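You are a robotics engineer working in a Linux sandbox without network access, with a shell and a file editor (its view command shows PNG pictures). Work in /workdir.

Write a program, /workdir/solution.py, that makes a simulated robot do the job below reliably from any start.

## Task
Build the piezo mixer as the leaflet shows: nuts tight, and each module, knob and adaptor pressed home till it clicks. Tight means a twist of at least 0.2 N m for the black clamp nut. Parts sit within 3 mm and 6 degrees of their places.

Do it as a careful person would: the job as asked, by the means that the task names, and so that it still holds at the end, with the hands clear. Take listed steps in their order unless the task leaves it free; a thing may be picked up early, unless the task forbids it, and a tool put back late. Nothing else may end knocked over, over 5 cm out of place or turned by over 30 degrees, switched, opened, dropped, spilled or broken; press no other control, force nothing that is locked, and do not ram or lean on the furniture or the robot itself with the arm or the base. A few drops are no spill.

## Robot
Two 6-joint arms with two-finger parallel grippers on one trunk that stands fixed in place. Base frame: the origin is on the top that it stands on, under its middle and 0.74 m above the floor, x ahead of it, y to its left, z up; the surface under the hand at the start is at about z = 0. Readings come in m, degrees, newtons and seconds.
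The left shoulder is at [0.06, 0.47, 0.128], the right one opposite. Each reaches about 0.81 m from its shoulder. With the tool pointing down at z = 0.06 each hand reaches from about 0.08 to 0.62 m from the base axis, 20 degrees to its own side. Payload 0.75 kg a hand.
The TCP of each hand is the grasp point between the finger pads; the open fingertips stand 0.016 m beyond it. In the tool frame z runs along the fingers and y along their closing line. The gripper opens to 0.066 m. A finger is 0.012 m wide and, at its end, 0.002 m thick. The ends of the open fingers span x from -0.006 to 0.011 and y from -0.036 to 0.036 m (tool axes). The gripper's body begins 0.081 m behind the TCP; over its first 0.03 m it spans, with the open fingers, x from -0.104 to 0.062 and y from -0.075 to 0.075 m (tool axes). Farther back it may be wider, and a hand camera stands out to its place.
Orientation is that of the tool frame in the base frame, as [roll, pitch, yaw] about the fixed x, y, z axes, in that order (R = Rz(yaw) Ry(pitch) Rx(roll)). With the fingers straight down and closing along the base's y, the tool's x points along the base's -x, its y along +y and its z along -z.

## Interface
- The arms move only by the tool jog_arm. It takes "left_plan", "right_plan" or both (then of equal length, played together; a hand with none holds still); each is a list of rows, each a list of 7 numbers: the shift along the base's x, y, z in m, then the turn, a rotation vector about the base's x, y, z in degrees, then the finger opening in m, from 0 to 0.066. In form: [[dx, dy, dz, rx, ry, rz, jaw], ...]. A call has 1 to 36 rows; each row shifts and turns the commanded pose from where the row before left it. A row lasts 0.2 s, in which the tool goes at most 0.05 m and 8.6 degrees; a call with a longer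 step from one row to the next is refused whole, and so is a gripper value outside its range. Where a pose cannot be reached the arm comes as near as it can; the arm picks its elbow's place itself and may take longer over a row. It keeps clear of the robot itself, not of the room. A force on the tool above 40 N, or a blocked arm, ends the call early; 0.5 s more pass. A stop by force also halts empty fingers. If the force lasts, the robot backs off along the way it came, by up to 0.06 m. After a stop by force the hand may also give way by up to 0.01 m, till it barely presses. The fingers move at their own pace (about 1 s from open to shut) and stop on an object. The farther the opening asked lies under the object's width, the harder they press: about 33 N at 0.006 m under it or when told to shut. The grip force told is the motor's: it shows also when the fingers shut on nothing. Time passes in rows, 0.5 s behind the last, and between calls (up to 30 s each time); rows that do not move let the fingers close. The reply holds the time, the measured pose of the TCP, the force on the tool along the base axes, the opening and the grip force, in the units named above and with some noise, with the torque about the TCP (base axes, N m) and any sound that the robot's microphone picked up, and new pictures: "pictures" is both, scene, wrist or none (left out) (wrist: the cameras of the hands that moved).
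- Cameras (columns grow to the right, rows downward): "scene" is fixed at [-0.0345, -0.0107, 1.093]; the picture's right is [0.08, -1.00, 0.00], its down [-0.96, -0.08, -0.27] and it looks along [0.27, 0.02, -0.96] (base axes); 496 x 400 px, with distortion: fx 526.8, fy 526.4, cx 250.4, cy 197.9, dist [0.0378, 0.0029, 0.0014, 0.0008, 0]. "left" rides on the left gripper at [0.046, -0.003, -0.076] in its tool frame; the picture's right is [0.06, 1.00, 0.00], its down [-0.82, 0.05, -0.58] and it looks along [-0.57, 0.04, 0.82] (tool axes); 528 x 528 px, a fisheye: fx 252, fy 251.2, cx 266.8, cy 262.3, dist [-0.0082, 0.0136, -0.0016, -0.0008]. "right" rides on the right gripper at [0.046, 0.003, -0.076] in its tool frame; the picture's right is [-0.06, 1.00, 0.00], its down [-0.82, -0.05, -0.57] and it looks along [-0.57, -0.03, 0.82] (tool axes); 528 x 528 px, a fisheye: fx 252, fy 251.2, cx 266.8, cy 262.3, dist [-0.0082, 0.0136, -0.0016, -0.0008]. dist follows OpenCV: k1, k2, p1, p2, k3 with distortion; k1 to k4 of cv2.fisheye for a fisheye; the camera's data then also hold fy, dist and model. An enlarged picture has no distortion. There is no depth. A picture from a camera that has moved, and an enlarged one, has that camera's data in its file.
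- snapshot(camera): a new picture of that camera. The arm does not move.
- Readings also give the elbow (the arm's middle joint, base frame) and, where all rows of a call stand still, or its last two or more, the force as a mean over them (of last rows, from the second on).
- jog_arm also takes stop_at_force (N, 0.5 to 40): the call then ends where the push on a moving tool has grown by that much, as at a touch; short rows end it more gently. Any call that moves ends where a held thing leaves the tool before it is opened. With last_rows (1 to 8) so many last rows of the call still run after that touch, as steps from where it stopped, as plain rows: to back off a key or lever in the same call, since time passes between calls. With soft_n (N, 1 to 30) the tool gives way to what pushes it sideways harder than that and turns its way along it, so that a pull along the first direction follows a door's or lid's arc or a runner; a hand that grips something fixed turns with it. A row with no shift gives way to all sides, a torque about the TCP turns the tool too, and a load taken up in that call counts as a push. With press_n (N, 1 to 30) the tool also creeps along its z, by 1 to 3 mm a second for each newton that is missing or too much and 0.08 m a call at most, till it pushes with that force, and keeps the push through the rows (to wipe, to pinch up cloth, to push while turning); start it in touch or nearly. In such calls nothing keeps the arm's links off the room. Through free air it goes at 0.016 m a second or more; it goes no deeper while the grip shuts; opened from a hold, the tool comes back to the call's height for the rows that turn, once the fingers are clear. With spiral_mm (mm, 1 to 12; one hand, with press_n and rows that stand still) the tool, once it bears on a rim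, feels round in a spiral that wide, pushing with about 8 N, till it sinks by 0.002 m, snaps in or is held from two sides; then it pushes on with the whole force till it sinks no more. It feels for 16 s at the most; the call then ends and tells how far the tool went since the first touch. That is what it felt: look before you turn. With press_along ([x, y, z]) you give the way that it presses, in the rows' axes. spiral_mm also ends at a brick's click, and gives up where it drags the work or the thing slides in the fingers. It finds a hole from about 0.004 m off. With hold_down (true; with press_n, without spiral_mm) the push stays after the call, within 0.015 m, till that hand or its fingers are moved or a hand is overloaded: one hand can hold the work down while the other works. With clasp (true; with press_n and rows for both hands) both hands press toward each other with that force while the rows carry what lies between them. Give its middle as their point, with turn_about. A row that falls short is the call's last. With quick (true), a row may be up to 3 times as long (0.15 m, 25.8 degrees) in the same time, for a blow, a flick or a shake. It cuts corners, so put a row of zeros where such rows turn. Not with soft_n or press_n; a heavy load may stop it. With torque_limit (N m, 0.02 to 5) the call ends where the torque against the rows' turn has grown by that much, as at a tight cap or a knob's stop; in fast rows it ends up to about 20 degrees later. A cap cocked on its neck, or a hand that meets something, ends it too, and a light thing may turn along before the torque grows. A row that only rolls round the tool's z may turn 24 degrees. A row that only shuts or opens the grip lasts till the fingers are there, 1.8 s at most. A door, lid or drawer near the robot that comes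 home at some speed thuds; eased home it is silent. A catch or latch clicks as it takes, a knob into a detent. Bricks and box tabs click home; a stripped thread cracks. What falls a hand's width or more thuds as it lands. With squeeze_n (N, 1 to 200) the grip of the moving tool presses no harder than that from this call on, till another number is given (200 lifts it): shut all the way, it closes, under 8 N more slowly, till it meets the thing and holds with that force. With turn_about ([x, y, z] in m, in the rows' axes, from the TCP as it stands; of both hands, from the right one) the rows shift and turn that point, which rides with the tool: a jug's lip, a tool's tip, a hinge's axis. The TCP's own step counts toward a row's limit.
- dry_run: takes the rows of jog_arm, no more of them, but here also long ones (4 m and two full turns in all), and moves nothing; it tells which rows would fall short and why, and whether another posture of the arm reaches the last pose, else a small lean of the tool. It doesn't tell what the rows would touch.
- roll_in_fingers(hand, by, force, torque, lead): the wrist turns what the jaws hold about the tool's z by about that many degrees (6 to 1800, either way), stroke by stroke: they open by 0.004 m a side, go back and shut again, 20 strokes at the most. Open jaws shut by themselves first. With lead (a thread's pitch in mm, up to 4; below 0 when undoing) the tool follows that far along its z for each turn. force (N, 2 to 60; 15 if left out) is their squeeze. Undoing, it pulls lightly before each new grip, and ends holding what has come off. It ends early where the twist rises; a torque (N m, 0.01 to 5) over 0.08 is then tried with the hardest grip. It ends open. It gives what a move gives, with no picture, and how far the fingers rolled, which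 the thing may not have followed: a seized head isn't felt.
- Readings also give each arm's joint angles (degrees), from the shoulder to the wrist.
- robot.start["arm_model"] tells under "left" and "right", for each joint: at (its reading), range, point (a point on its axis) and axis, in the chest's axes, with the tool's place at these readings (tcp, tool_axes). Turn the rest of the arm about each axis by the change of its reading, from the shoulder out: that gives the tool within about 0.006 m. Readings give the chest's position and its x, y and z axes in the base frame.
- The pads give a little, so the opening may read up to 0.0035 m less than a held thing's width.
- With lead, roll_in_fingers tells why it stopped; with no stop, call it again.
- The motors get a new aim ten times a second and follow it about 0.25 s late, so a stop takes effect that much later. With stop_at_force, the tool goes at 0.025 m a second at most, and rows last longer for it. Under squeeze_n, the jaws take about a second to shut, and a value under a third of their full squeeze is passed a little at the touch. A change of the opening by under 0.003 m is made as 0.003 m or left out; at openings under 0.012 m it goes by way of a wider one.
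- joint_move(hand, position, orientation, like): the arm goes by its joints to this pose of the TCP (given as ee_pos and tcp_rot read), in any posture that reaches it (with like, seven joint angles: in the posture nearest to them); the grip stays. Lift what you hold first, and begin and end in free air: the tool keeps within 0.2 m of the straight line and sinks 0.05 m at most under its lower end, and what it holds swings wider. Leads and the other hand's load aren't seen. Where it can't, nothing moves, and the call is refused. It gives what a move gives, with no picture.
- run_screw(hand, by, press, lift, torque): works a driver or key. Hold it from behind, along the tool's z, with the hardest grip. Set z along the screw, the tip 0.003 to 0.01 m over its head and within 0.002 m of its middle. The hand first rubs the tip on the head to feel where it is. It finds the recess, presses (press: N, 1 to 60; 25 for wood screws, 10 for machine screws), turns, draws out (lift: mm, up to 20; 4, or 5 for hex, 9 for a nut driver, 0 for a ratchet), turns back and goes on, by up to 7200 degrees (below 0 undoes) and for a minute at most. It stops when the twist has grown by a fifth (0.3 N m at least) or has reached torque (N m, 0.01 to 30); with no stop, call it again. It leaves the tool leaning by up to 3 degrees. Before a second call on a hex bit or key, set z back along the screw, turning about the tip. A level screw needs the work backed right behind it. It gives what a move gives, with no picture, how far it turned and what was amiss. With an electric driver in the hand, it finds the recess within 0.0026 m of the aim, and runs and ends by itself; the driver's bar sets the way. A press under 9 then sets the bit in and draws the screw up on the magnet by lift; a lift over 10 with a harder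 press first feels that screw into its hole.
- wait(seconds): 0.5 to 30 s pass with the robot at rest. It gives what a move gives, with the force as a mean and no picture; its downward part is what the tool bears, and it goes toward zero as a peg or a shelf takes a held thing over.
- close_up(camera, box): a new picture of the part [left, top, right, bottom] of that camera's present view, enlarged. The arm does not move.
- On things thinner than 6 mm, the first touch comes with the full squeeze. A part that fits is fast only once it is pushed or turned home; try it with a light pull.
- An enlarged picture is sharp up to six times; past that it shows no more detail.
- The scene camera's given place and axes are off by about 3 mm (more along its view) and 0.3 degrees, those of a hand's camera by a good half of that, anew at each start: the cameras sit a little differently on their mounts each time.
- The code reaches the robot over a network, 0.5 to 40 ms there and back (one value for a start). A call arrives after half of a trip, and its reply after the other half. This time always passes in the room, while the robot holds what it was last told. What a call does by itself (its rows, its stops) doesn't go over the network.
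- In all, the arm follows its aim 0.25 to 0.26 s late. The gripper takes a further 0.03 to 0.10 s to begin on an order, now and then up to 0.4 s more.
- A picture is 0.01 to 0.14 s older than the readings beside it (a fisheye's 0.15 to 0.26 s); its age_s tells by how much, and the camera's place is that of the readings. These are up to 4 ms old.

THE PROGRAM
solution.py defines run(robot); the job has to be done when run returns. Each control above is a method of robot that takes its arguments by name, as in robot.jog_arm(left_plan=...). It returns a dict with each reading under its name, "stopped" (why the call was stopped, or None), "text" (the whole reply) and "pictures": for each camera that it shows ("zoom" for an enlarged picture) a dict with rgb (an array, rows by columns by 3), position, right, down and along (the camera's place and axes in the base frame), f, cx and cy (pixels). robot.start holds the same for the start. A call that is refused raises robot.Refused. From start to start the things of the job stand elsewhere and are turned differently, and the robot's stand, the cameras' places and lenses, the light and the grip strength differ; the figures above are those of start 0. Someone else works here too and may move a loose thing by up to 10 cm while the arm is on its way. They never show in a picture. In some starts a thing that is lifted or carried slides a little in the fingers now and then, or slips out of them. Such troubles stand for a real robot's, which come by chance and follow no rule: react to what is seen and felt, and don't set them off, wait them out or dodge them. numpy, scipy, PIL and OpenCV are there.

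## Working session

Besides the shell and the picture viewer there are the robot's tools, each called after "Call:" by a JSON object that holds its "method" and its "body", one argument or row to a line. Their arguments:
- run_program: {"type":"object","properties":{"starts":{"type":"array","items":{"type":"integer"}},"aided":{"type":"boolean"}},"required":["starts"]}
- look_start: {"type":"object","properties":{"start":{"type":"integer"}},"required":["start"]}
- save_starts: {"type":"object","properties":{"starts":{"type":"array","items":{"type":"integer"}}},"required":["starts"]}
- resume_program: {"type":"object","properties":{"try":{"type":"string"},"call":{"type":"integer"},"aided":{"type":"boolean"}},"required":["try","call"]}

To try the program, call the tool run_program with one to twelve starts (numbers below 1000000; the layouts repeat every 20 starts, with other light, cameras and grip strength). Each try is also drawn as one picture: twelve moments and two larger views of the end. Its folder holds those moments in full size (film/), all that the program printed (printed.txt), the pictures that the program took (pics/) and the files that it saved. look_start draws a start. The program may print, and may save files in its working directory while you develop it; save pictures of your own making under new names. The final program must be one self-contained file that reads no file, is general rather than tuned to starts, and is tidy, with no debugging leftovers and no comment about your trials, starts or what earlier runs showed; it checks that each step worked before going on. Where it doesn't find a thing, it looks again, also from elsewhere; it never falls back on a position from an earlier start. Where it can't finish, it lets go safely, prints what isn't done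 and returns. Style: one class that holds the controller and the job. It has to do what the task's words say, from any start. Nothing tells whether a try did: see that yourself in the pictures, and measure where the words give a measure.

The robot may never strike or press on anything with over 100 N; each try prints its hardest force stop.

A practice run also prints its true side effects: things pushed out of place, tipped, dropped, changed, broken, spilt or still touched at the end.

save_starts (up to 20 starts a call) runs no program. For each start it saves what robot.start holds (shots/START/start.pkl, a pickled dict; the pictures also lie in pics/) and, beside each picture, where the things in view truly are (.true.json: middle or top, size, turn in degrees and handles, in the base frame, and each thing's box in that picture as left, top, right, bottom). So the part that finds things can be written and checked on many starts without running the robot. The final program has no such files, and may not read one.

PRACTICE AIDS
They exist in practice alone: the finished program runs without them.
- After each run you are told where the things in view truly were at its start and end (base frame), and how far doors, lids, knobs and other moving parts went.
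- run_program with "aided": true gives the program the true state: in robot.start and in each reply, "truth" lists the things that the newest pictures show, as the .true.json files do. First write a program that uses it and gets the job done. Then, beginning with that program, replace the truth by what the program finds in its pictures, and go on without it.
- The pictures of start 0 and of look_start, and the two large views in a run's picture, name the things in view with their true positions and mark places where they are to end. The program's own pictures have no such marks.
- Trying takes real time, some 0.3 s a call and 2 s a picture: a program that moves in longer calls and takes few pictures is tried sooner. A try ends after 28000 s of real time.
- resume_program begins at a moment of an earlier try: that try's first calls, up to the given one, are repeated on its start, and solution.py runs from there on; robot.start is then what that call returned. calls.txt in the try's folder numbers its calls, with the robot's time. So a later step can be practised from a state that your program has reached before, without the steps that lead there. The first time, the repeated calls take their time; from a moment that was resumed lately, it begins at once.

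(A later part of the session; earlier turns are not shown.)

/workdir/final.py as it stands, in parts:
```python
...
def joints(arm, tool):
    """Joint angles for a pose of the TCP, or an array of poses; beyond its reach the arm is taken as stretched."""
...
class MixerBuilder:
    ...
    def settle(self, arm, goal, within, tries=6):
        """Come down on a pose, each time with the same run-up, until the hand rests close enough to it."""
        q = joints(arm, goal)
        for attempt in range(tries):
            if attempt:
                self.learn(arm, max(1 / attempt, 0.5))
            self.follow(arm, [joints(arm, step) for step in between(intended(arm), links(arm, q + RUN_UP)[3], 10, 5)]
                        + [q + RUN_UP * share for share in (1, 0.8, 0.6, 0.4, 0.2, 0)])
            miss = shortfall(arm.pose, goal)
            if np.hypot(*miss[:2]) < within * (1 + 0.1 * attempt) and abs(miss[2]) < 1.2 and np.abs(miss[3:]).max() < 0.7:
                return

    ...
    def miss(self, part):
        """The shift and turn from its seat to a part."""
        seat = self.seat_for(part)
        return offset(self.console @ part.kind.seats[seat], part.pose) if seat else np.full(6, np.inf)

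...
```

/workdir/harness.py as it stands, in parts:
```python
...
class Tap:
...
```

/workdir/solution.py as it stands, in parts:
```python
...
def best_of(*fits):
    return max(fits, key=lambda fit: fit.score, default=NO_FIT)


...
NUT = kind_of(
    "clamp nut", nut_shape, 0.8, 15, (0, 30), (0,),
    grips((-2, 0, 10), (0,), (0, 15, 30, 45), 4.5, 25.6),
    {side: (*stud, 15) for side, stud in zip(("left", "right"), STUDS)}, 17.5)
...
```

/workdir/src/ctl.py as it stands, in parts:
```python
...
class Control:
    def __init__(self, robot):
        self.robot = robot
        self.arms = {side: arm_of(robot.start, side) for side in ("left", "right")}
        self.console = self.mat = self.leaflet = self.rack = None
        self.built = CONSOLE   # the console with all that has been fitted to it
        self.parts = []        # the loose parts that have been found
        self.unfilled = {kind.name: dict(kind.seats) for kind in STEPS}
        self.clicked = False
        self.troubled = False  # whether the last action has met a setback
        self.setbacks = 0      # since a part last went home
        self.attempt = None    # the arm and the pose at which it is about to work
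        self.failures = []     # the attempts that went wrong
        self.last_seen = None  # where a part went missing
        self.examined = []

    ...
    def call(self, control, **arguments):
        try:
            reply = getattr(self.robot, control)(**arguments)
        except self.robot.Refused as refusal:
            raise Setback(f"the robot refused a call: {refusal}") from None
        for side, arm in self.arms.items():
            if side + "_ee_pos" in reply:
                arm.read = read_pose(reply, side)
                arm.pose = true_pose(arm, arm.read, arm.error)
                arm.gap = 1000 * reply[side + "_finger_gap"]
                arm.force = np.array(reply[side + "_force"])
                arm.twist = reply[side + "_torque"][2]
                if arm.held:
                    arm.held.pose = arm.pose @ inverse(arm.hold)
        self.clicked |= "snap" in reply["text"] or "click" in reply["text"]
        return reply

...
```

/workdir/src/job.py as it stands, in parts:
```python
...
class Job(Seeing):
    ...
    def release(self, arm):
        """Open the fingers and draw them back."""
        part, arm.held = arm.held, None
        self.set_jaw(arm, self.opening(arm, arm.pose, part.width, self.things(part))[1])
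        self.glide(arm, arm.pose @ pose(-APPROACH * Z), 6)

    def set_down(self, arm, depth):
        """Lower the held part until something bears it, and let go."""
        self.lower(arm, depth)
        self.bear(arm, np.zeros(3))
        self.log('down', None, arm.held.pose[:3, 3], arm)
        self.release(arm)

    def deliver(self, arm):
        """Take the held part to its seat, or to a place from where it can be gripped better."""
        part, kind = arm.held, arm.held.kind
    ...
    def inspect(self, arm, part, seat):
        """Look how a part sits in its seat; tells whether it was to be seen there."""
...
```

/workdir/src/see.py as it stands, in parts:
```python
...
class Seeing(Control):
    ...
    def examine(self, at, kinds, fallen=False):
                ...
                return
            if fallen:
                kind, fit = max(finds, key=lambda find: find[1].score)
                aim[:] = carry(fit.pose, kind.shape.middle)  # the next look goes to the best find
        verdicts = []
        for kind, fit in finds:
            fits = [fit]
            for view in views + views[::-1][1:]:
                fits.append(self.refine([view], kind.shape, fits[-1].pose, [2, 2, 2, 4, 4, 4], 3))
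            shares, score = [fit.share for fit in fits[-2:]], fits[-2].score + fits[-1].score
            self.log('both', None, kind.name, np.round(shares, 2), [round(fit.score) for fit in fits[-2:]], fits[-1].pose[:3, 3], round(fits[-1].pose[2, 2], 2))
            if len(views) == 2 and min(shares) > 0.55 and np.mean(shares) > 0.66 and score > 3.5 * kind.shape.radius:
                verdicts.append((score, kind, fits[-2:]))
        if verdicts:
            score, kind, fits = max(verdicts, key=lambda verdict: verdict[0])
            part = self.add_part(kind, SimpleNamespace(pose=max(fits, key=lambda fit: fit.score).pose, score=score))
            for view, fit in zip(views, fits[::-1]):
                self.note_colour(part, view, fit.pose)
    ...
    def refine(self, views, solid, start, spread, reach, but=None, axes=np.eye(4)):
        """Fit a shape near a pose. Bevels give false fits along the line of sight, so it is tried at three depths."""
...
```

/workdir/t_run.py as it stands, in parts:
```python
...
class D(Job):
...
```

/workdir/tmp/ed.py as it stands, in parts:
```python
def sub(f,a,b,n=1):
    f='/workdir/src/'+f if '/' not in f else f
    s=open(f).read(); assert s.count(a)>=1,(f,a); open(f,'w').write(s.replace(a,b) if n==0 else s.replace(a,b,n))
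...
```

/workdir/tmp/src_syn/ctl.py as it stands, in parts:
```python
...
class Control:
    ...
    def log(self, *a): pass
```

```bash
cd /workdir && n=$(grep -n "pop" runs/056_start483/log.txt | cut -d: -f1); sed -n "$((n-26)),$((n+10))p" runs/056_start483/log.txt | cut -c1-220; cat harness.py | sed -n 1,80p
```

```text
[827] in [ 0.06 -0.5  -3.41  0.07 -0.28 -0.04] F [-0.8  1.1  9.4] gap 18.0
[828] jog_arm {'press_n': 9, 'press_along': [0, 0, -1], 'spiral_mm': 3} the left tool went since the first touch: [0.0005, 0.0005, -0.0074] | stopped in row 8 (left hand): it sank and bears again, or is held from two sid
[828] spiral [-0.49 -0.65 -0.36  0.48 -0.28 -0.04] F [-3.1  4.8  1.9] gap 18.0
[829] upright [-0.7  -0.96 -0.27 -0.8   0.83  0.03] F [-6.7 10.3  1.8] gap 18.0
[830] jog_arm {} heard: snap
[832] eased [-2.68  4.12 -8.  ] F [ 1.3 -2.2  7.1] gap 18.0
[832] home [  0.45   0.    -1.11  -0.28   1.06 -30.  ] F [ 1.3 -2.2  7.1] gap 18.0 True
[835] console 0.62 [ 0.   -0.17 -0.37  0.04 -0.03 -0.08]
[836] seated yellow knob 0.86/97 [366.3  -1.6  50.3] tilt 0 yaw 2 d [-0.22 -0.31  0.58 -0.11 -0.47 29.91] [ 0.11  0.01 -0.16 -0.26  0.69 -0.  ] [0.   1.06 0.   0.  ]
== checkpoint 834 t=2003 cpu=159
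[836] move blue knob left w19 tilt 21->21 cost 22 blue
[841] near blue knob 0.82/86 [274.  259.8   9. ] tilt 1 yaw -154 d [-1.03 -0.54  0.59 -0.56  0.45  0.01]
[846] at [ 0.22 -0.01  1.02 -0.22  0.19 -0.21] F [ 0.1 -0.2  2. ] gap 26.0
[848] shut [ 0.5  -0.35  0.87 -0.02  0.16  0.08] F [-1.1  0.7 -0.8] gap 18.0
[850] held blue knob 0.79/54 [273.3 259.8  58.5] tilt 1 yaw -154 d [-0.04  0.57  0.17  0.01 -0.17 -0.  ] 0.79/54 0.81/57
== checkpoint 849 t=2042 cpu=162
[850] move blue knob left w19 tilt 20->20 cost 19 blue
[853] held blue knob 0.78/51 [369.1 -74.1  99.7] tilt 1 yaw -59 d [-0.12  0.4  -0.02 -0.01 -0.09 -0.  ] 0.78/51 0.78/50
[854] console 0.67 [ 0.51  0.11  0.05 -0.1   0.38 -0.03]
[857] held blue knob 0.82/58 [367.8 -73.5  70.4] tilt 1 yaw -59 d [ 0.24 -0.    0.16  0.03  0.06  0.  ] 0.82/58 0.83/59
[858] console 0.75 [-0.09 -0.01 -0.08  0.06  0.11 -0.02]
[866] over [-1.52  0.78 -0.05  0.26 -0.08  0.22] F [ 0.8 -1.4  2.3] gap 18.0
[867] in [-2.44 -0.04 -2.99  0.03  0.02  0.18] F [-1.1  0.4  9.6] gap 18.0
[868] jog_arm {'press_n': 9, 'press_along': [0, 0, -1], 'spiral_mm': 3} the left tool went since the first touch: [0.0008, -0.0011, -0.004] | stopped in row 8 (left hand): it sank and bears again, or is held from two sid
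[868] spiral [-3.84 -0.43 -3.02 -0.29 -0.48  0.1 ] F [-1.8  5.6 -4.3] gap 18.0
[872] jog_arm {} heard: snap
[874] jog_arm {} heard: pop
[874] eased [ -2.24   4.08 -20.  ] F [-3.   6.4  2.4] gap 17.5
[874] home [  1.03  -1.07  -3.1    0.05  -0.32 -60.01] F [-3.   6.4  2.4] gap 17.5 True
[877] console 0.70 [0.1  0.02 0.11 0.02 0.05 0.06]
[878] seated blue knob 0.83/95 [369.2 -74.   51.5] tilt 0 yaw 2 d [-0.68 -0.14  4.39 -0.17  0.49 60.07] [ 0.45 -0.57  1.17 -0.04  0.14 -0.  ] [0.   0.   0.   0.83]
== checkpoint 876 t=2112 cpu=165
[883] socket white knob 0.16/1 [367.8 -38.6  56.1] tilt 0 yaw 2 d [ 0.11 -0.15  5.65  0.17  0.36 -0.  ]
[885] socket white knob 0.12/0 [367.5 -38.7  59.6] tilt 1 yaw 2 d [-0.22 -0.19  9.15  0.49 -0.23 -0.  ]
[888] hunt  0.00/0  d 
[890] look [488.  31.   9.] knob 0.38/6 [502.3  47.4  15.2] tilt 83 yaw 0
[896] look [ 490. -111.    9.] knob 0.29/3 [505.3 -95.5  20.1] tilt 104 yaw -1
import sys; sys.path.insert(0,'/workdir/src')
import pickle, re, numpy as np, cv2
from geo import *
np.set_printoptions(precision=2,suppress=True,linewidth=200)
class Stop(Exception): pass
class Tap:
    calls=1500; secs=3700
    def __init__(s,robot,n=0): s._r=robot; s.n=n; s.start=robot.start; s.Refused=robot.Refused; s.loud=False; s.last=None; s.lastn=-1
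    def __getattr__(s,name):
        f=getattr(s._r,name)
        def g(**k):
            if s.n>s.calls or s.last and s.last['t']>s.secs: print('Giving up: CAP'); raise Stop()
            r=f(**k); s.n+=1; s.last=r if 't' in r else s.last; s.lastn=s.n if 't' in r else s.lastn
            if s.loud and name!='close_up' or r.get('stopped') or 'heard' in r['text'] or 'out of reach' in r['text']: print(f'[{s.n}]',name,{a:b for a,b in k.items() if 'plan' not in a},brief(r))
            return r
        return g
def brief(r):
    return ' | '.join(l for l in r['text'].split('\n') if not re.match(r'(left|right)(_| joints allow)|chest|t:|pictures|truth',l))[:700]
def save(c,name):
    r=c.robot; c.robot=None; pickle.dump((r.n,c),open(f'ck_{name}.pkl','wb')); c.robot=r; print('checkpoint',name,r.n)
def load(robot,path,cls):
    n,c=pickle.load(open('/workdir/runs/'+path,'rb')); c.__class__=cls; c.robot=Tap(robot,n); return c
def truth(robot,name):
    t=robot.start['truth']; t=t if isinstance(t,list) else t['things']
    return [x for x in t if name in x['name']]
count=[0]
def show(view,items,tag=''):
    im=view.rgb.copy(); back=inverse(view.pose)
    for k,(solid,frame,others) in enumerate(items):
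        e=visible_edges(view,solid,back@frame,[(s,back@f) for s,f in others])
        if len(e):
            for p in project(view,carry(back@frame,e[:,:3])): cv2.circle(im,tuple(int(round(x*16)) for x in p),14,[(255,0,255),(255,128,0),(0,255,255)][k%3],-1,cv2.LINE_AA,4)
    cv2.putText(im,tag,(30,20),0,0.6,(255,0,255),2)
    cv2.imwrite(f'v{count[0]:04d}_{tag.split()[0] if tag else ""}.jpg',im[...,::-1]); count[0]+=1
```

```bash
cd /workdir && grep -h "\] both" runs/056_*/log.txt runs/050_*/log.txt | python -c "
import sys,re,numpy as np
rows=[]
for l in sys.stdin:
    m=re.match(r'\[\d+\] both (.+?) \[ *([\d.]+) +([\d.]+) *\] \[(\d+), (\d+)\]',l)
    if m: rows.append((m[1],float(m[2]),float(m[3]),int(m[4])+int(m[5])))
for k in set(r[0] for r in rows):
    R=np.array([r[1:] for r in rows if r[0]==k]); mn=R[:,:2].min(1); me=R[:,:2].mean(1)
    print(k,len(R)); print('  min ',np.histogram(mn,np.arange(0,1.01,.05))[0]); print('  mean',np.histogram(me,np.arange(0,1.01,.05))[0])
"; grep -h "both\|found" runs/056_start483/log.txt | grep -n knob | cut -c1-140 | tail -40; cat tmp/ed.py
```

```text
knob 480
  min  [ 6  1  2  5 14 28 31 22 22 23 42 30 25 78 68 44 39  0  0  0]
  mean [ 0  0  0  0  1  4  8 24 42 41 41 37 20 56 80 66 57  3  0  0]
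clamp nut 131
  min  [ 1  0  0  0  2  2  3  5  3  1  1  4  0 16 25 37 22  9  0  0]
  mean [ 1  0  0  0  0  0  0  3  3  8  3  2  1  7 11 35 39 18  0  0]
module 437
  min  [  6   0   4   3   3   7   4   9   8   9   3  10  17 115 136  85  18   0
   0   0]
  mean [  1   0   0   0   1   1   4  10  10  10  13   5  14  35 149 145  35   4
   0   0]
28:[103] both knob [0.85 0.79] [83, 74] [274.04 259.37   9.02] 1.0
29:[103] found blue knob 0.79/74 [274.  259.4   9. ] tilt 1 yaw -0 d 
30:[103] found blue knob 0.85/83 [273.4 258.8   8.4] tilt 1 yaw -0 d 
31:[107] both knob [0.73 0.82] [57, 83] [161.25 231.33  -0.74] 1.0
32:[107] both knob [0.73 0.82] [57, 83] [161.25 231.32  -0.74] 1.0
33:[107] found yellow knob 0.82/83 [161.2 231.3  -0.7] tilt 1 yaw 0 d 
34:[107] found yellow knob 0.73/57 [160.9 230.2  -0.2] tilt 1 yaw -0 d 
35:[119] both knob [0.45 0.53] [5, 14] [159.47 231.14  -2.62] 0.99
36:[131] both knob [0.68 0.84] [42, 93] [298.96 141.62   8.26] 1.0
37:[131] both knob [0.68 0.84] [43, 91] [298.96 141.62   8.24] 1.0
38:[131] found red knob 0.84/93 [299.  141.6   8.3] tilt 1 yaw -0 d 
39:[131] found red knob 0.68/42 [298.9 140.9   8.2] tilt 1 yaw -0 d 
57:[163] both knob [0.34 0.6 ] [2, 9] [471.65 254.07  22.53] 0.34
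59:[910] both knob [0.21 0.55] [1, 10] [406.53 -78.83  53.48] 0.25
60:[916] both knob [0.3  0.52] [2, 7] [367.88   2.16  53.81] 0.02
61:[938] both knob [0.23 0.45] [1, 6] [ 406.89 -105.     55.11] 0.02
62:[993] both knob [0.84 0.36] [89, 7] [ 265.54 -438.02   -2.07] 1.0
63:[993] both knob [0.84 0.36] [88, 8] [ 265.55 -438.01   -2.14] 1.0
64:[997] both knob [0.83 0.39] [83, 10] [ 265.12 -437.77   -1.82] 1.0
65:[997] both knob [0.41 0.39] [10, 10] [ 265.19 -437.73   -2.12] 1.0
66:[1087] both knob [0.33 0.71] [3, 13] [349.21  36.04  58.42] -0.04
67:[1091] both knob [0.31 0.67] [3, 14] [352.61 -68.33  56.5 ] -0.04
68:[1091] both knob [0.56 0.29] [13, 2] [357.23 -59.87  57.61] -0.13
69:[1095] both knob [0.34 0.64] [4, 13] [350.13   4.43  55.84] -0.07
70:[1144] both knob [0.33 0.38] [3, 4] [358.63  51.27  54.24] 0.03
71:[1148] both knob [0.51 0.79] [3, 27] [311.19  74.35  20.26] -0.24
72:[1148] both knob [0.63 0.42] [8, 3] [303.05  65.55  19.47] -0.26
73:Trying again: no knob is to be found.
74:[1264] both knob [0.97 0.  ] [80, 0] [366.73  -2.87  50.74] 1.0
75:[1273] both knob [0.15 0.51] [0, 14] [397.13 -33.95  82.22] 0.03
76:[1279] both knob [0.18 0.52] [1, 11] [405.56 -57.18  58.3 ] -0.08
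77:[1293] both knob [0.39 0.59] [5, 18] [359.69 -76.05  55.87] -0.06
78:[1309] both knob [0.5  0.47] [3, 3] [366.16  -1.09  43.09] 1.0
79:[1317] both knob [0.55 0.  ] [5, 0] [370.9  -74.63  48.98] 1.0
80:[1323] both knob [0.13 0.51] [0, 8] [406.69   7.38  53.52] -0.18
81:[1343] both knob [0.21 0.59] [1, 22] [397.14 -78.41  81.86] 0.12
82:[1402] both knob [0.8  0.83] [76, 84] [ 265.88 -438.5    -0.54] 1.0
83:[1402] both knob [0.8  0.83] [76, 84] [ 265.88 -438.51   -0.54] 1.0
84:[1402] found green knob 0.83/84 [ 265.9 -438.5   -0.5] tilt 0 yaw 0 d 
85:[1402] found green knob 0.80/76 [ 265.8 -438.5   -0.3] tilt 0 yaw 0 d 
def sub(f,a,b,n=1):
    f='/workdir/src/'+f if '/' not in f else f
    s=open(f).read(); assert s.count(a)>=1,(f,a); open(f,'w').write(s.replace(a,b) if n==0 else s.replace(a,b,n))
def cut(f,a,b,new):
    f='/workdir/src/'+f if '/' not in f else f
    s=open(f).read(); i=s.index(a); j=s.index(b,i) if b else len(s); open(f,'w').write(s[:i]+new+s[j:])
```

```bash
cd /workdir && python - <<'E'
import sys; sys.path.insert(0,'tmp')
from ed import *
sub('ctl.py','''        self.clicked |= "snap" in reply["text"] or "click" in reply["text"]
''','''        sound = max(("snap", "click", "pop"), key=reply["text"].rfind)
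        if sound in reply["text"]:
            self.clicked = sound != "pop"
''')
sub('ctl.py','''        self.clicked = False
        self.troubled''','''        self.clicked = False   # whether a part was heard to latch, and has not popped out since
        self.troubled''')
sub('job.py','''        self.release(arm)
        seen = self.inspect(arm, part, seat)
        if seen and kind.top''','''        self.release(arm)
        part.fast = part.fast and (self.clicked or kind is NUT)
        seen = self.inspect(arm, part, seat)
        if seen and kind.top''')
sub('see.py','''                fits.append(self.refine([view], kind.shape, fits[-1].pose, [2, 2, 2, 4, 4, 4], 3))
''','''                fits.append(best_of(*(self.refine([view], kind.shape, fits[-1].pose, [2, 2, 2, 4, 4, 4], reach)
                                      for reach in (3, 0))))
''')
E
python build.py; grep -rhi "pop" runs/05[0-6]_*/log.txt | grep -v "heard: pop" | head; grep -n "^[0-9]* " runs/056_start483/calls.txt | sed -n 845,852p | cut -c1-150; head -3 runs/056_start483/calls.txt; cp tmp/stub.py solution.py
```

```text
1816 lines; longest 131
845:845 2035.7 s jog_arm
846:846 2037.6 s jog_arm
847:847 2038.3 s jog_arm
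848:848 2039.2 s jog_arm
849:849 2042.1 s jog_arm
850:850 2042.1 s close_up
851:851 2051.2 s jog_arm
852:852 2058.8 s jog_arm
1 7.8 s jog_arm
2 11.1 s jog_arm
3 16.4 s jog_arm
```

Call:
{"method": "resume_program", "body": {
  "try": "056_start483",
  "call": 849
}}

```text
start 483: the program ran to its end; ended at 2737 s after 330 calls; force stops 0; side effects: none; picture: runs/057_start483/film.png
truly, at the start (base frame, m): locking bar middle [0.498, -0.04, 0.021], turned -90.0 degrees; red module middle [0.461, 0.283, 0.025], turned 43.0 degrees; yellow module middle [0.421, -0.205, 0.032], turned -94.0 degrees; green module middle [0.42, 0.195, 0.032], turned -88.0 degrees; blue module middle [0.491, -0.313, 0.025], turned -67.0 degrees; white module middle [0.42, 0.13, 0.032], turned -86.0 degrees; red gain knob middle [0.298, 0.141, 0.018], turned 58.0 degrees; yellow gain knob middle [0.161, 0.232, 0.009], turned -79.0 degrees; green gain knob middle [0.26, -0.438, 0.009], turned 114.0 degrees; blue gain knob middle [0.274, 0.259, 0.018], turned 125.0 degrees; white master knob middle [0.257, -0.308, 0.018], turned 118.0 degrees; gold jack adaptor middle [0.249, 0.026, 0.041], turned -88.0 degrees; gold jack adaptor middle [0.249, -0.018, 0.041], turned -89.0 degrees; gold jack adaptor middle [0.249, -0.062, 0.041], turned -91.0 degrees; gold jack adaptor middle [0.249, -0.106, 0.041], turned -91.0 degrees; black clamp nut middle [0.51, -0.217, 0.016], turned -16.0 degrees
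truly, at the end (base frame, m): locking bar middle [0.427, -0.037, 0.055], turned -89.0 degrees; red module middle [0.39, 0.033, 0.042], turned -89.0 degrees; yellow module middle [0.39, -0.003, 0.042], turned -89.0 degrees; green module middle [0.391, -0.039, 0.042], turned -89.0 degrees; blue module middle [0.392, -0.075, 0.042], turned -90.0 degrees; white module middle [0.392, -0.111, 0.042], turned -89.0 degrees; red gain knob middle [0.364, 0.033, 0.059], turned 43.0 degrees; yellow gain knob middle [0.365, -0.003, 0.059], turned -26.0 degrees; green gain knob middle [0.366, -0.039, 0.059], turned 152.0 degrees; blue gain knob middle [0.366, -0.075, 0.059], turned 151.0 degrees; white master knob middle [0.367, -0.111, 0.059], turned 68.0 degrees; gold jack adaptor middle [0.315, 0.032, 0.052], turned -90.0 degrees; gold jack adaptor middle [0.316, -0.004, 0.052], turned -70.0 degrees; gold jack adaptor middle [0.316, -0.04, 0.052], turned -95.0 degrees; gold jack adaptor middle [0.317, -0.076, 0.052], turned -97.0 degrees; black clamp nut middle [0.428, -0.144, 0.068], turned -148.0 degrees
2042.1
loaded /workdir/runs/056_start483/ck_849_2042.1.pkl

end calls 1179 t 2737 cpu 49 rss 210 left {}
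```

```bash
cd /workdir && sed -n 1,36p runs/057_start483/log.txt | cut -c1-200; cat src/arm.py
```

```text
[849] move blue knob left w19 tilt 20->20 cost 19 blue
[852] held blue knob 0.79/52 [369.5 -73.4  99.8] tilt 1 yaw -58 d [ 0.24  0.48  0.11 -0.02 -0.04 -0.  ] 0.79/52 0.78/51
[853] console 0.67 [ 0.56  0.07 -0.04 -0.07  0.38 -0.  ]
[856] held blue knob 0.82/61 [367.9 -73.3  69.8] tilt 1 yaw -59 d [-0.19 -0.21  0.02  0.05 -0.06 -0.  ] 0.82/61 0.82/62
[857] console 0.75 [-0.24  0.01 -0.1   0.05  0.09 -0.02]
[865] over [-1.88  0.84 -0.42  0.3  -0.46  0.21] F [ 1.4 -1.4  2.1] gap 18.0
[866] in [-2.82 -0.22 -3.6   0.17 -0.26  0.18] F [-0.1 -0.2 10.5] gap 18.0
[867] jog_arm {'press_n': 9, 'press_along': [0, 0, -1], 'spiral_mm': 3} the left tool went since the first touch: [-0.0005, 0.001, -0.0079] | stopped in row 8 (left hand): it sank and bears again, or 
[867] spiral [-0.37 -0.06 -0.4  -0.3  -0.95  0.01] F [-2.3  4.1  0.2] gap 18.0
[869] jog_arm {} heard: snap
[871] eased [ -1.4    3.44 -12.  ] F [-0.6  0.2  4. ] gap 17.7
[871] home [  0.74  -0.31  -2.86  -0.13  -1.11 -59.81] F [-0.6  0.2  4. ] gap 17.7 True
[874] console 0.70 [-0.42  0.83  0.21  0.07  0.1   0.02]
[875] seated blue knob 0.83/85 [368.7 -72.9  49.9] tilt 0 yaw 2 d [-1.08 -0.05  2.75 -0.22  1.17 59.84] [ 0.53 -0.21 -0.34 -0.33  0.13  0.  ] [0.   0.   0.   0.83]
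== checkpoint 873 t=2104 cpu=4
[880] socket white knob 0.18/1 [367.7 -39.2  59.9] tilt 0 yaw 1 d [-0.04 -0.38  9.03  0.17 -0.25 -0.  ]
[882] socket white knob 0.15/1 [367.5 -38.8  59.5] tilt 1 yaw 1 d [-0.21 -0.01  8.63  0.32 -0.3  -0.  ]
[885] hunt  0.00/0  d 
[887] look [487.  32.   9.] knob 0.40/7 [502.2  47.   15.2] tilt 83 yaw 0
[889] look [372. -37.  50.] knob 0.41/9 [357.3 -18.5  61.5] tilt 90 yaw 1
[891] look [372. -12.  48.] knob 0.44/8 [362.9  -0.1  50.4] tilt 12 yaw 0
[897] look [372. -61.  48.] knob 0.34/6 [368.7 -76.4  63.5] tilt 5 yaw -0
[899] look [396. -37.  64.] knob 0.37/7 [403.8 -49.   74.4] tilt 92 yaw -179
[901] look [396. -12.  48.] knob 0.25/2 [401.    2.3  74.1] tilt 91 yaw -179
[903] look [396. -61.  48.] knob 0.49/7 [407.3 -77.8  55.9] tilt 77 yaw 180
[905] look [348. -37.  46.] knob 0.42/7 [368.5 -34.9  57.5] tilt 89 yaw -89
[907] look [348. -12.  46.] knob 0.54/9 [367.6   2.3  54. ] tilt 89 yaw -88
[909] look [348. -12.  46.] knob 0.44/8 [356.7  -2.8  60. ] tilt 81 yaw -177
[909] both knob [0.26 0.55] [2, 9] [367.56   2.29  54.1 ] 0.02
[911] look [348. -61.  46.] knob 0.35/5 [358.  -75.8  58.9] tilt 91 yaw -89
[913] look [317.  -5.  48.] knob 0.26/2 [325.4  -5.5  59.1] tilt 94 yaw 94
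[915] look [317. -36.  48.] knob 0.21/1 [319.6 -44.9  65.3] tilt 147 yaw -4
[917] look [318. -73.  48.] knob 0.27/2 [327.2 -82.4  59.8] tilt 91 yaw 94
[919] look [353. -94.  47.] knob 0.46/10 [ 331.7 -112.4   61.3] tilt 92 yaw 92
[921] look [316.  29.  48.] knob 0.20/1 [316.4  35.8  46.5] tilt 9 yaw -0
[923] look [ 360. -110.   59.] knob 0.80/21 [ 352.7 -108.1   56.6] tilt 91 yaw 92
from geo import *
#--
# ---------------------------------------------------------------- arms

STIFFNESS = np.array([3.15, 4.9, 6.9, 1.09, 3.4, 0.6])     # N m for each degree that a joint is held back
FINEST = np.array([0.08, 0.2, 0.12, 0.15, 0.15, 0.2])      # joint steps too small to be worth turning back for
RUN_UP = np.array([0.3, -0.7, -0.8, -0.6, 1.2, 0.4])       # joint steps back to where a fine move sets out from
STRIDE = np.array([2, 2, 1.5, 1, 1, 1]) / 6.5              # rows of a call for each degree of a joint
OPEN, SPARES = 66.0, (14, 10, 7)                          # the jaws' widest, and their play around a part
PLAY = (4, 0.7, 4, 0.5, 8, 0.5)                           # how a held part may shift and turn along the tool's axes
APPROACH, LIFT = 45.0, 50.0                               # a part is neared along the fingers and lifted straight up


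def read_pose(reply, side):
    turn = Rotation.from_euler("xyz", reply[side + "_tcp_rot"], degrees=True).as_matrix()
    return pose(1000 * np.array(reply[side + "_ee_pos"]), turn)


def arm_of(start, side):
    """The build and the state of one arm."""
    model = start["arm_model"][side]
    points = 1000 * np.array(model["point"])
    upper, ranges = points[3] - points[1], np.delete(np.array(model["range"]), 2, axis=0)
    lens = view_of(start["pictures"][side])
    read = read_pose(start, side)
    out = np.cross(model["axis"][1], Z)
    arm = SimpleNamespace(
        side=side, sign=1 if side == "left" else -1,
        shoulder=points[1] + 1000 * np.array(start["chest position"]),
        lengths=np.linalg.norm([upper, points[5] - points[3], 1000 * np.array(model["tcp"]) - points[5]], axis=1),
        crook=np.degrees(np.arctan2(upper @ out, upper[2])) - model["at"][1],
        low=np.maximum(ranges[:, 0] + 6, [-180, -180, 20, -120, 18, -180]), high=ranges[:, 1] - 6,
        lens=lens, mount=inverse(read) @ lens.pose,
        error=np.zeros(12), fixes=[], read=read, pose=read,
        jaw=OPEN, gap=OPEN, force=np.zeros(3), twist=0.0, held=None, hold=None, parked=False)
    rebase(arm)
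    return arm


def rebase(arm):
    """Take the commanded pose to be the one that holds the arm where it is."""
    arm.aim, arm.meant, arm.way, arm.bias = arm.read, joints(arm, arm.read), np.zeros(6), np.zeros(6)
    arm.bias = shortfall(command(arm), arm.read)


def links(arm, q):
    """The frames at the shoulder, the elbow, the wrist and the TCP for joint angles q."""
    shoulder = pose(arm.shoulder, q[0] * Z)
    elbow = shoulder @ pose(turn=(q[1] + arm.crook) * Y) @ pose(arm.lengths[0] * Z, (q[2] - arm.crook) * Y)
    wrist = elbow @ pose(arm.lengths[1] * Z, q[3] * Z)
    return shoulder, elbow, wrist, wrist @ pose(turn=q[4] * Y) @ pose(arm.lengths[2] * Z, q[5] * Z)


def joints(arm, tool):
    """Joint angles for a pose of the TCP, or an array of poses; beyond its reach the arm is taken as stretched."""
    upper, fore, hand = arm.lengths
    x, y, z = np.moveaxis(tool[..., :3, 3] - hand * tool[..., :3, 2] - arm.shoulder, -1, 0)
    swing = np.arctan2(y, x)
    bend = np.arccos(np.clip((x * x + y * y + z * z - upper ** 2 - fore ** 2) / (2 * upper * fore), -1, 1))
    lean = np.arctan2(np.hypot(x, y), z) - np.arctan2(fore * np.sin(bend), upper + fore * np.cos(bend))
    tx, ty, up = np.moveaxis(tool[..., :3, :3], (-2, -1), (0, 1))
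    out, side = np.cos(swing) * tx + np.sin(swing) * ty, np.cos(swing) * ty - np.sin(swing) * tx
    down = np.cos(lean + bend) * out - np.sin(lean + bend) * up
    ahead = np.sin(lean + bend) * out + np.cos(lean + bend) * up
    wrist = np.arctan2(side[2], down[2]), np.arccos(np.clip(ahead[2], -1, 1)), np.arctan2(ahead[1], -ahead[0])
    return np.degrees(np.stack([swing, lean, bend, *wrist], axis=-1)) + arm.crook * np.array([0, -1, 1, 0, 0, 0])


def command(arm, lead=0):
    """The commanded pose under which the soft joints come to the angles that they are meant to have.

    They sag under the arm's weight, and friction holds each one back from the way that it last went.
    """
    upper, fore = np.sin(np.radians(arm.meant[1] + np.array([arm.crook, arm.meant[2]])))
    weight = upper + 0.55 * fore
    sag = np.array([0, 0.2 + 1.05 * weight, 0.7 * fore - 0.3, 0, 0, 0])
    friction = np.array([0.15, 0.48 + 0.62 * weight, 0.4, 0.13, 0.16, 0.13])
    return shifted(links(arm, arm.meant - sag + arm.way * friction + lead)[3] @ pose(turn=arm.bias[3:]), arm.bias[:3])


def shortfall(have, want):
    """What a pose lacks of another: a shift along the base's axes and a turn about its own."""
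    return np.r_[(want - have)[:3, 3], offset(have, want)[3:]]


def intended(arm):
    """Where the TCP would truly be if the joints had done as they were meant to."""
    return links(arm, arm.meant + arm.error[:6])[3]


def leverage(arm, q, point):
    """The joints' torques (N m) for each newton along x, y and z at a point that rides with the tool."""
    local = carry(inverse(links(arm, q)[3]), point)
    return np.array([carry(links(arm, q + nudge)[3], local) - point for nudge in 0.01 * np.eye(6)]) / np.radians(10)


def true_pose(arm, read, error):
    return links(arm, joints(arm, read) + error[:6])[3]


def true_camera(arm, read, camera, error):
    """Where a hand's camera truly is, given the joints' offsets and the error of its mount."""
    return true_pose(arm, read, error) @ pose(error[6:9], error[9:]) @ inverse(read) @ camera


def slack(arm, tool):
    """How far, in degrees, the joints stay inside their working range at a pose; negative if out of it."""
    q = joints(arm, tool)
    return np.minimum(q - arm.low, arm.high - q).min(axis=-1)


def tilt_of(tool):
    """How far the fingers are from pointing straight down."""
    return np.degrees(np.arccos(np.clip(-tool[..., 2, 2], -1, 1)))


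def strain(arm, tools):
    """How awkward it is to work at each of some poses, coming and going included; infinite if out of reach."""
    least = np.min([slack(arm, t) for t in (tools, tools @ pose(-APPROACH * Z), pose(LIFT * Z) @ tools)], axis=0)
    cost = (np.maximum(15 - least, 0) / 5) ** 2 + (tilt_of(tools) / 40) ** 2 + (joints(arm, tools)[..., 5] / 150) ** 2
    return np.where((least > 1) & (tilt_of(tools) < 56) & (np.abs(tools[..., 2, 1]) < 0.7), cost, np.inf)


def cramp_of(room):
    """How awkward it is to work with so little room."""
    return np.where(room > -10, (np.maximum(7 - room, 0) / 2.5) ** 2 + 25 * np.maximum(-room, 0), np.inf)


def hand_pose(at, yaw=0.0, lean=0.0):
    """Fingers down at a point. At yaw 0 they close along y; lean turns them about their closing line."""
    return pose(at, yaw * Z) @ pose(turn=(180 + lean) * Y)


def between(start, end, pace, swing):
    """Poses on the straight way from one to another, at most a pace and a swing apart."""
    way = shortfall(start, end)
    count = int(max(np.linalg.norm(way[:3]) / pace, np.linalg.norm(way[3:]) / swing)) + 1
    return [shifted(start @ pose(turn=t * way[3:]), t * way[:3]) for t in np.arange(1, count + 1) / count]
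```

```bash
cd /workdir && cat > tmp/ov.py <<'E'
import glob,re,sys,numpy as np
rows=[]
for r in sys.argv[1:]:
  for f in sorted(glob.glob(f'runs/{r}_*/log.txt')):
    mv=None; con=None
    for l in open(f):
        m=re.match(r'\[(\d+)\] move (.+?) (left|right) w([\d.]+) tilt (\d+)->(\d+) cost (\d+)',l)
        if m: mv=m
        m=re.match(r'\[(\d+)\] console',l)
        if m: con=int(m[1])
        m=re.match(r'\[(\d+)\] held .*?/\d+ \[(.*?)\]',l)
        if m: at=np.array(m[2].split(),float)
        m=re.match(r'\[(\d+)\] over \[(.*?)\]',l)
        if m:
            e=np.array(m[2].split(),float); sh=np.array([60,470 if mv[3]=='left' else -470])
            rows.append((np.hypot(*e[:2]),f.split('/')[1],m[1],mv[2],mv[3],mv[6],mv[7],int(m[1])-con,round(np.linalg.norm(at[:2]-sh)),e))
E_=np.array([r[0] for r in rows]); print(len(rows),np.percentile(E_,[50,75,90,95,99]))
R=np.array([r[8] for r in rows]); T=np.array([r[7] for r in rows])
for a in range(380,700,40):
    k=(R>=a)&(R<a+40)
    if k.any(): print(a,k.sum(),np.percentile(E_[k],[50,90,100]).round(2),T[k].mean().round(1))
for r in sorted(rows,key=lambda r:-r[0])[:14]: print(round(r[0],2),*r[1:])
E
python tmp/ov.py 046 047 056
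```

```text
623 [0.33286634 0.45650828 0.86549327 1.27037767 1.76504745]
380 1 [0.6 0.6 0.6] 8.0
420 98 [0.3  0.48 2.17] 4.0
460 164 [0.31 0.63 1.67] 4.7
500 202 [0.33 0.86 2.01] 4.9
540 106 [0.39 1.1  1.94] 5.4
580 49 [0.41 1.21 2.59] 5.6
620 3 [0.3  1.43 1.71] 5.3
2.59 056_start478 901 blue knob left 10 16 8 604 [ 2.56 -0.37  1.7   0.05  0.42  0.05]
2.41 046_start364 877 blue knob left 11 20 8 608 [-2.31 -0.67  1.43 -0.01 -0.24 -0.1 ]
2.17 056_start477 1021 adaptor right 0 12 8 448 [-1.19  1.82  0.34  0.13 -0.1   0.01]
2.01 056_start483 1427 green knob right 0 12 8 531 [-1.58  1.24 -0.67  0.06 -0.46 -0.07]
1.94 056_start472 747 yellow knob left 1 12 8 542 [-1.86  0.54 -0.97  0.   -0.29  0.07]
1.92 046_start364 267 green module left 15 17 8 588 [-0.69  1.79 -3.45 -0.19 -0.48 -0.08]
1.78 056_start472 1052 adaptor left 2 12 8 520 [ 1.62 -0.74  1.68 -0.02  0.26 -0.  ]
1.71 056_start483 866 blue knob left 20 19 8 625 [-1.52  0.78 -0.05  0.26 -0.08  0.22]
1.7 056_start476 328 blue module right 0 12 8 527 [ 0.5   1.62 -0.01 -0.09 -0.   -0.13]
1.67 047_start376 762 clamp nut left 1 13 8 484 [-1.26 -1.09 -1.59 -0.12 -0.05 -0.05]
1.6 056_start476 978 red knob left 1 12 8 468 [-1.6  -0.1   0.46 -0.04  0.02  0.04]
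1.59 056_start477 847 red knob left 1 13 8 504 [-1.59 -0.07 -0.42  0.27 -0.18 -0.03]
1.55 046_start364 769 green knob right 0 12 8 499 [-1.53  0.26 -1.17  0.01 -0.09  0.14]
1.49 056_start477 1059 adaptor right 1 12 8 478 [-0.89  1.2   0.68 -0.25  0.18 -0.  ]
```

```bash
cd /workdir && cat > solution.py <<'E'
import sys; sys.path.insert(0,'/workdir')
import t_run
from t_run import *
t_run.QUIET=()
class D2(D):
    def log(s,tag,view,x,*r):
        if tag=='settle':
            a=[a for a in s.arms.values() if not a.parked][0]
            print('   dq',joints(a,a.read)-a.meant,'bias',a.bias,'way',a.way, 'q',a.meant)
        D.log(s,tag,view,x,*r)
D.stop_after=None; Tap.calls=868; Tap.secs=4400
_run=run
def run(robot): _run(robot,D2)
E
```

```text
(no output)
```

Call:
{"method": "resume_program", "body": {
  "try": "056_start483",
  "call": 849
}}

```text
start 483: the program ran to its end; ended at 2093 s after 20 calls; force stops 0; side effects: mx blue knob is still touched; picture: runs/058_start483/film.png
truly, at the start (base frame, m): locking bar middle [0.498, -0.04, 0.021], turned -90.0 degrees; red module middle [0.461, 0.283, 0.025], turned 43.0 degrees; yellow module middle [0.421, -0.205, 0.032], turned -94.0 degrees; green module middle [0.42, 0.195, 0.032], turned -88.0 degrees; blue module middle [0.491, -0.313, 0.025], turned -67.0 degrees; white module middle [0.42, 0.13, 0.032], turned -86.0 degrees; red gain knob middle [0.298, 0.141, 0.018], turned 58.0 degrees; yellow gain knob middle [0.161, 0.232, 0.009], turned -79.0 degrees; green gain knob middle [0.26, -0.438, 0.009], turned 114.0 degrees; blue gain knob middle [0.274, 0.259, 0.018], turned 125.0 degrees; white master knob middle [0.257, -0.308, 0.018], turned 118.0 degrees; gold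 jack adaptor middle [0.249, 0.026, 0.041], turned -88.0 degrees; gold jack adaptor middle [0.249, -0.018, 0.041], turned -89.0 degrees; gold jack adaptor middle [0.249, -0.062, 0.041], turned -91.0 degrees; gold jack adaptor middle [0.249, -0.106, 0.041], turned -91.0 degrees; black clamp nut middle [0.51, -0.217, 0.016], turned -16.0 degrees
truly, at the end (base frame, m): locking bar middle [0.427, -0.037, 0.055], turned -89.0 degrees; red module middle [0.39, 0.033, 0.042], turned -89.0 degrees; yellow module middle [0.39, -0.003, 0.042], turned -89.0 degrees; green module middle [0.391, -0.039, 0.042], turned -89.0 degrees; blue module middle [0.392, -0.075, 0.042], turned -90.0 degrees; white module middle [0.392, -0.111, 0.042], turned -89.0 degrees; red gain knob middle [0.364, 0.033, 0.059], turned 43.0 degrees; yellow gain knob middle [0.365, -0.003, 0.059], turned -26.0 degrees; green gain knob middle [0.26, -0.438, 0.009], turned 114.0 degrees; blue gain knob middle [0.366, -0.075, 0.059], turned 156.0 degrees; white master knob middle [0.367, -0.111, 0.059], turned 68.0 degrees; gold jack adaptor middle [0.249, 0.026, 0.041], turned -88.0 degrees; gold jack adaptor middle [0.249, -0.018, 0.041], turned -89.0 degrees; gold jack adaptor middle [0.249, -0.062, 0.041], turned -91.0 degrees; gold jack adaptor middle [0.249, -0.106, 0.041], turned -91.0 degrees; black clamp nut middle [0.428, -0.144, 0.068], turned -148.0 degrees
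2042.1
loaded /workdir/runs/056_start483/ck_849_2042.1.pkl
Giving up: CAP
end calls 869 t 2093 cpu 3 rss 198 left {'knob': ['green', 'blue'], 'adaptor': ['IN 1', 'IN 2', 'IN 3', 'IN 4']}
```

```bash
cd /workdir && cat runs/058_start483/log.txt | cut -c1-220
```

```text
[849] move blue knob left w19 tilt 20->20 cost 19 blue
[851] travel [-0.25 -0.1   1.06  0.16 -0.08 -0.04]
[852] held blue knob 0.81/56 [369.1 -73.3  99.3] tilt 1 yaw -58 d [ 0.23  0.56  0.14  0.07 -0.   -0.  ] 0.81/56 0.80/56
[853] console 0.68 [ 0.63  0.1  -0.12 -0.09  0.38 -0.01]
   dq [-0.01  0.09 -0.05  0.13 -0.03 -0.24] bias [ -0.99   1.06 -13.69  -1.66  -0.44   0.21] way [-1.  1.  1.  1. -1. -1.] q [-64.08  45.99  47.4    9.67  66.41 -17.3 ]
[854] settle 0 [-0.39  0.03  0.61  0.11  0.02  0.18]
[855] held blue knob 0.83/62 [368.8 -73.7  69.4] tilt 1 yaw -58 d [ 0.05 -0.29  0.03 -0.08 -0.06 -0.  ] 0.83/62 0.83/64
[856] console 0.76 [-0.36 -0.02 -0.29  0.05  0.08 -0.05]
   dq [-0.06  0.17  0.08  0.05 -0.02  0.16] bias [ -0.99   1.06 -13.69  -1.66  -0.44   0.21] way [-1.  1.  1.  1. -1. -1.] q [-64.08  46.23  48.23   9.73  65.49 -17.36]
[857] settle 0 [ 0.63 -0.06  2.35  0.08 -0.21 -0.27]
   dq [ 0.14  0.23  0.02  0.16 -0.17 -0.26] bias [ -0.36   0.99 -11.33  -1.59  -0.65  -0.07] way [-1.  1.  1.  1. -1. -1.] q [-64.08  46.23  48.23   9.73  65.49 -17.36]
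[858] settle 1 [-1.88 -0.7   2.38  0.2  -0.04  0.3 ]
   dq [-0.06 -0.19  0.04 -0.09 -0.27 -0.03] bias [ -1.3    0.66 -10.15  -1.49  -0.67   0.07] way [-1.  1.  1.  1. -1. -1.] q [-64.08  46.23  48.23   9.73  65.49 -17.36]
[859] settle 2 [ 0.48  1.24 -2.03 -0.22  0.37  0.02]
   dq [-0.1   0.08 -0.39  0.16  0.1  -0.32] bias [ -1.03   1.28 -11.17  -1.6   -0.48   0.09] way [-1.  1.  1.  1. -1. -1.] q [-64.08  46.23  48.23   9.73  65.49 -17.36]
[860] settle 3 [-0.01  1.22 -1.6   0.06  0.26  0.2 ]
   dq [ 0.09  0.13 -0.2   0.   -0.11  0.07] bias [ -1.02   1.9  -11.99  -1.57  -0.35   0.19] way [-1.  1.  1.  1. -1. -1.] q [-64.08  46.23  48.23   9.73  65.49 -17.36]
[861] settle 4 [-1.3   0.41 -0.03 -0.02  0.18  0.02]
   dq [ 0.05  0.19 -0.1  -0.03  0.25  0.05] bias [ -1.66   2.11 -12.01  -1.58  -0.27   0.2 ] way [-1.  1.  1.  1. -1. -1.] q [-64.08  46.23  48.23   9.73  65.49 -17.36]
[862] settle 5 [-0.13 -0.76  1.64  0.09 -0.33 -0.01]
   dq [-0.05 -0.02 -0.29 -0.03  0.14 -0.09] bias [ -1.74   1.73 -11.18  -1.53  -0.43   0.2 ] way [-1.  1.  1.  1. -1. -1.] q [-64.08  46.23  48.23   9.73  65.49 -17.36]
[863] settle 6 [ 0.22  0.84 -1.93 -0.09  0.16  0.1 ]
   dq [-0.09  0.21 -0.76  0.07  0.6  -0.03] bias [ -1.63   2.15 -12.15  -1.57  -0.35   0.26] way [-1.  1.  1.  1. -1. -1.] q [-64.08  46.23  48.23   9.73  65.49 -17.36]
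[864] settle 7 [ 0.25  0.84 -1.83  0.07 -0.03 -0.02]
[864] over [-1.04 -0.74 -1.58 -0.07  0.03  0.02] F [ 1.1 -1.6  2.9] gap 18.0
[865] in [-2.52 -0.21 -3.22 -0.23 -0.18  0.12] F [ 0.9 -1.  12.1] gap 18.0
[866] jog_arm {'press_n': 9, 'press_along': [0, 0, -1], 'spiral_mm': 3} the left tool went since the first touch: [0.0002, 0.0003, -0.0068] | stopped in row 8 (left hand): it sank and bears again, or is held from two sid
[866] spiral [-1.57 -0.26 -0.8   0.   -0.6   0.21] F [-2.5  4.9  0.9] gap 18.0
[867] push [-1.    1.96 -8.  ] F [-2.6  4.1 16. ] gap 18.0
[868] jog_arm {} heard: snap
[868] push [ -2.04   3.6  -12.  ] F [ 0.8 -0.1 19.5] gap 18.0
[869] push [ -2.04   3.6  -12.  ] F [ 0.1 -2.3 19. ] gap 18.0
Giving up: CAP
```

```bash
cd /workdir && python - <<'E'
import sys; sys.path.insert(0,'tmp')
from ed import *
sub('ctl.py','''            if np.hypot(*miss[:2]) < within * (1 + 0.1 * attempt) and abs(miss[2]) < 1.2 and np.abs(miss[3:]).max() < 0.7:
''','''            if max(np.hypot(*miss[:2]) / within, abs(miss[2]) / 1.2) < 1 + (attempt / 5) ** 2 and np.abs(miss[3:]).max() < 0.7:
''')
E
python build.py && cp final.py solution.py && cp final.py old/final_v4.py && cp -r src old/src_v4 && python -m pyflakes solution.py 2>&1 | head; grep -n "self.log\|open(\|truth\|import " solution.py; awk 'length>128{print FILENAME": "FNR": "length}' solution.py
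```

```text
1816 lines; longest 131
python3.13: No module named pyflakes
7:import contextlib
8:import functools
9:import itertools
10:from types import SimpleNamespace
12:import cv2
13:import numpy as np
14:from scipy.optimize import least_squares
15:from scipy.spatial.transform import Rotation
solution.py: 1334: 129
solution.py: 1446: 131
```

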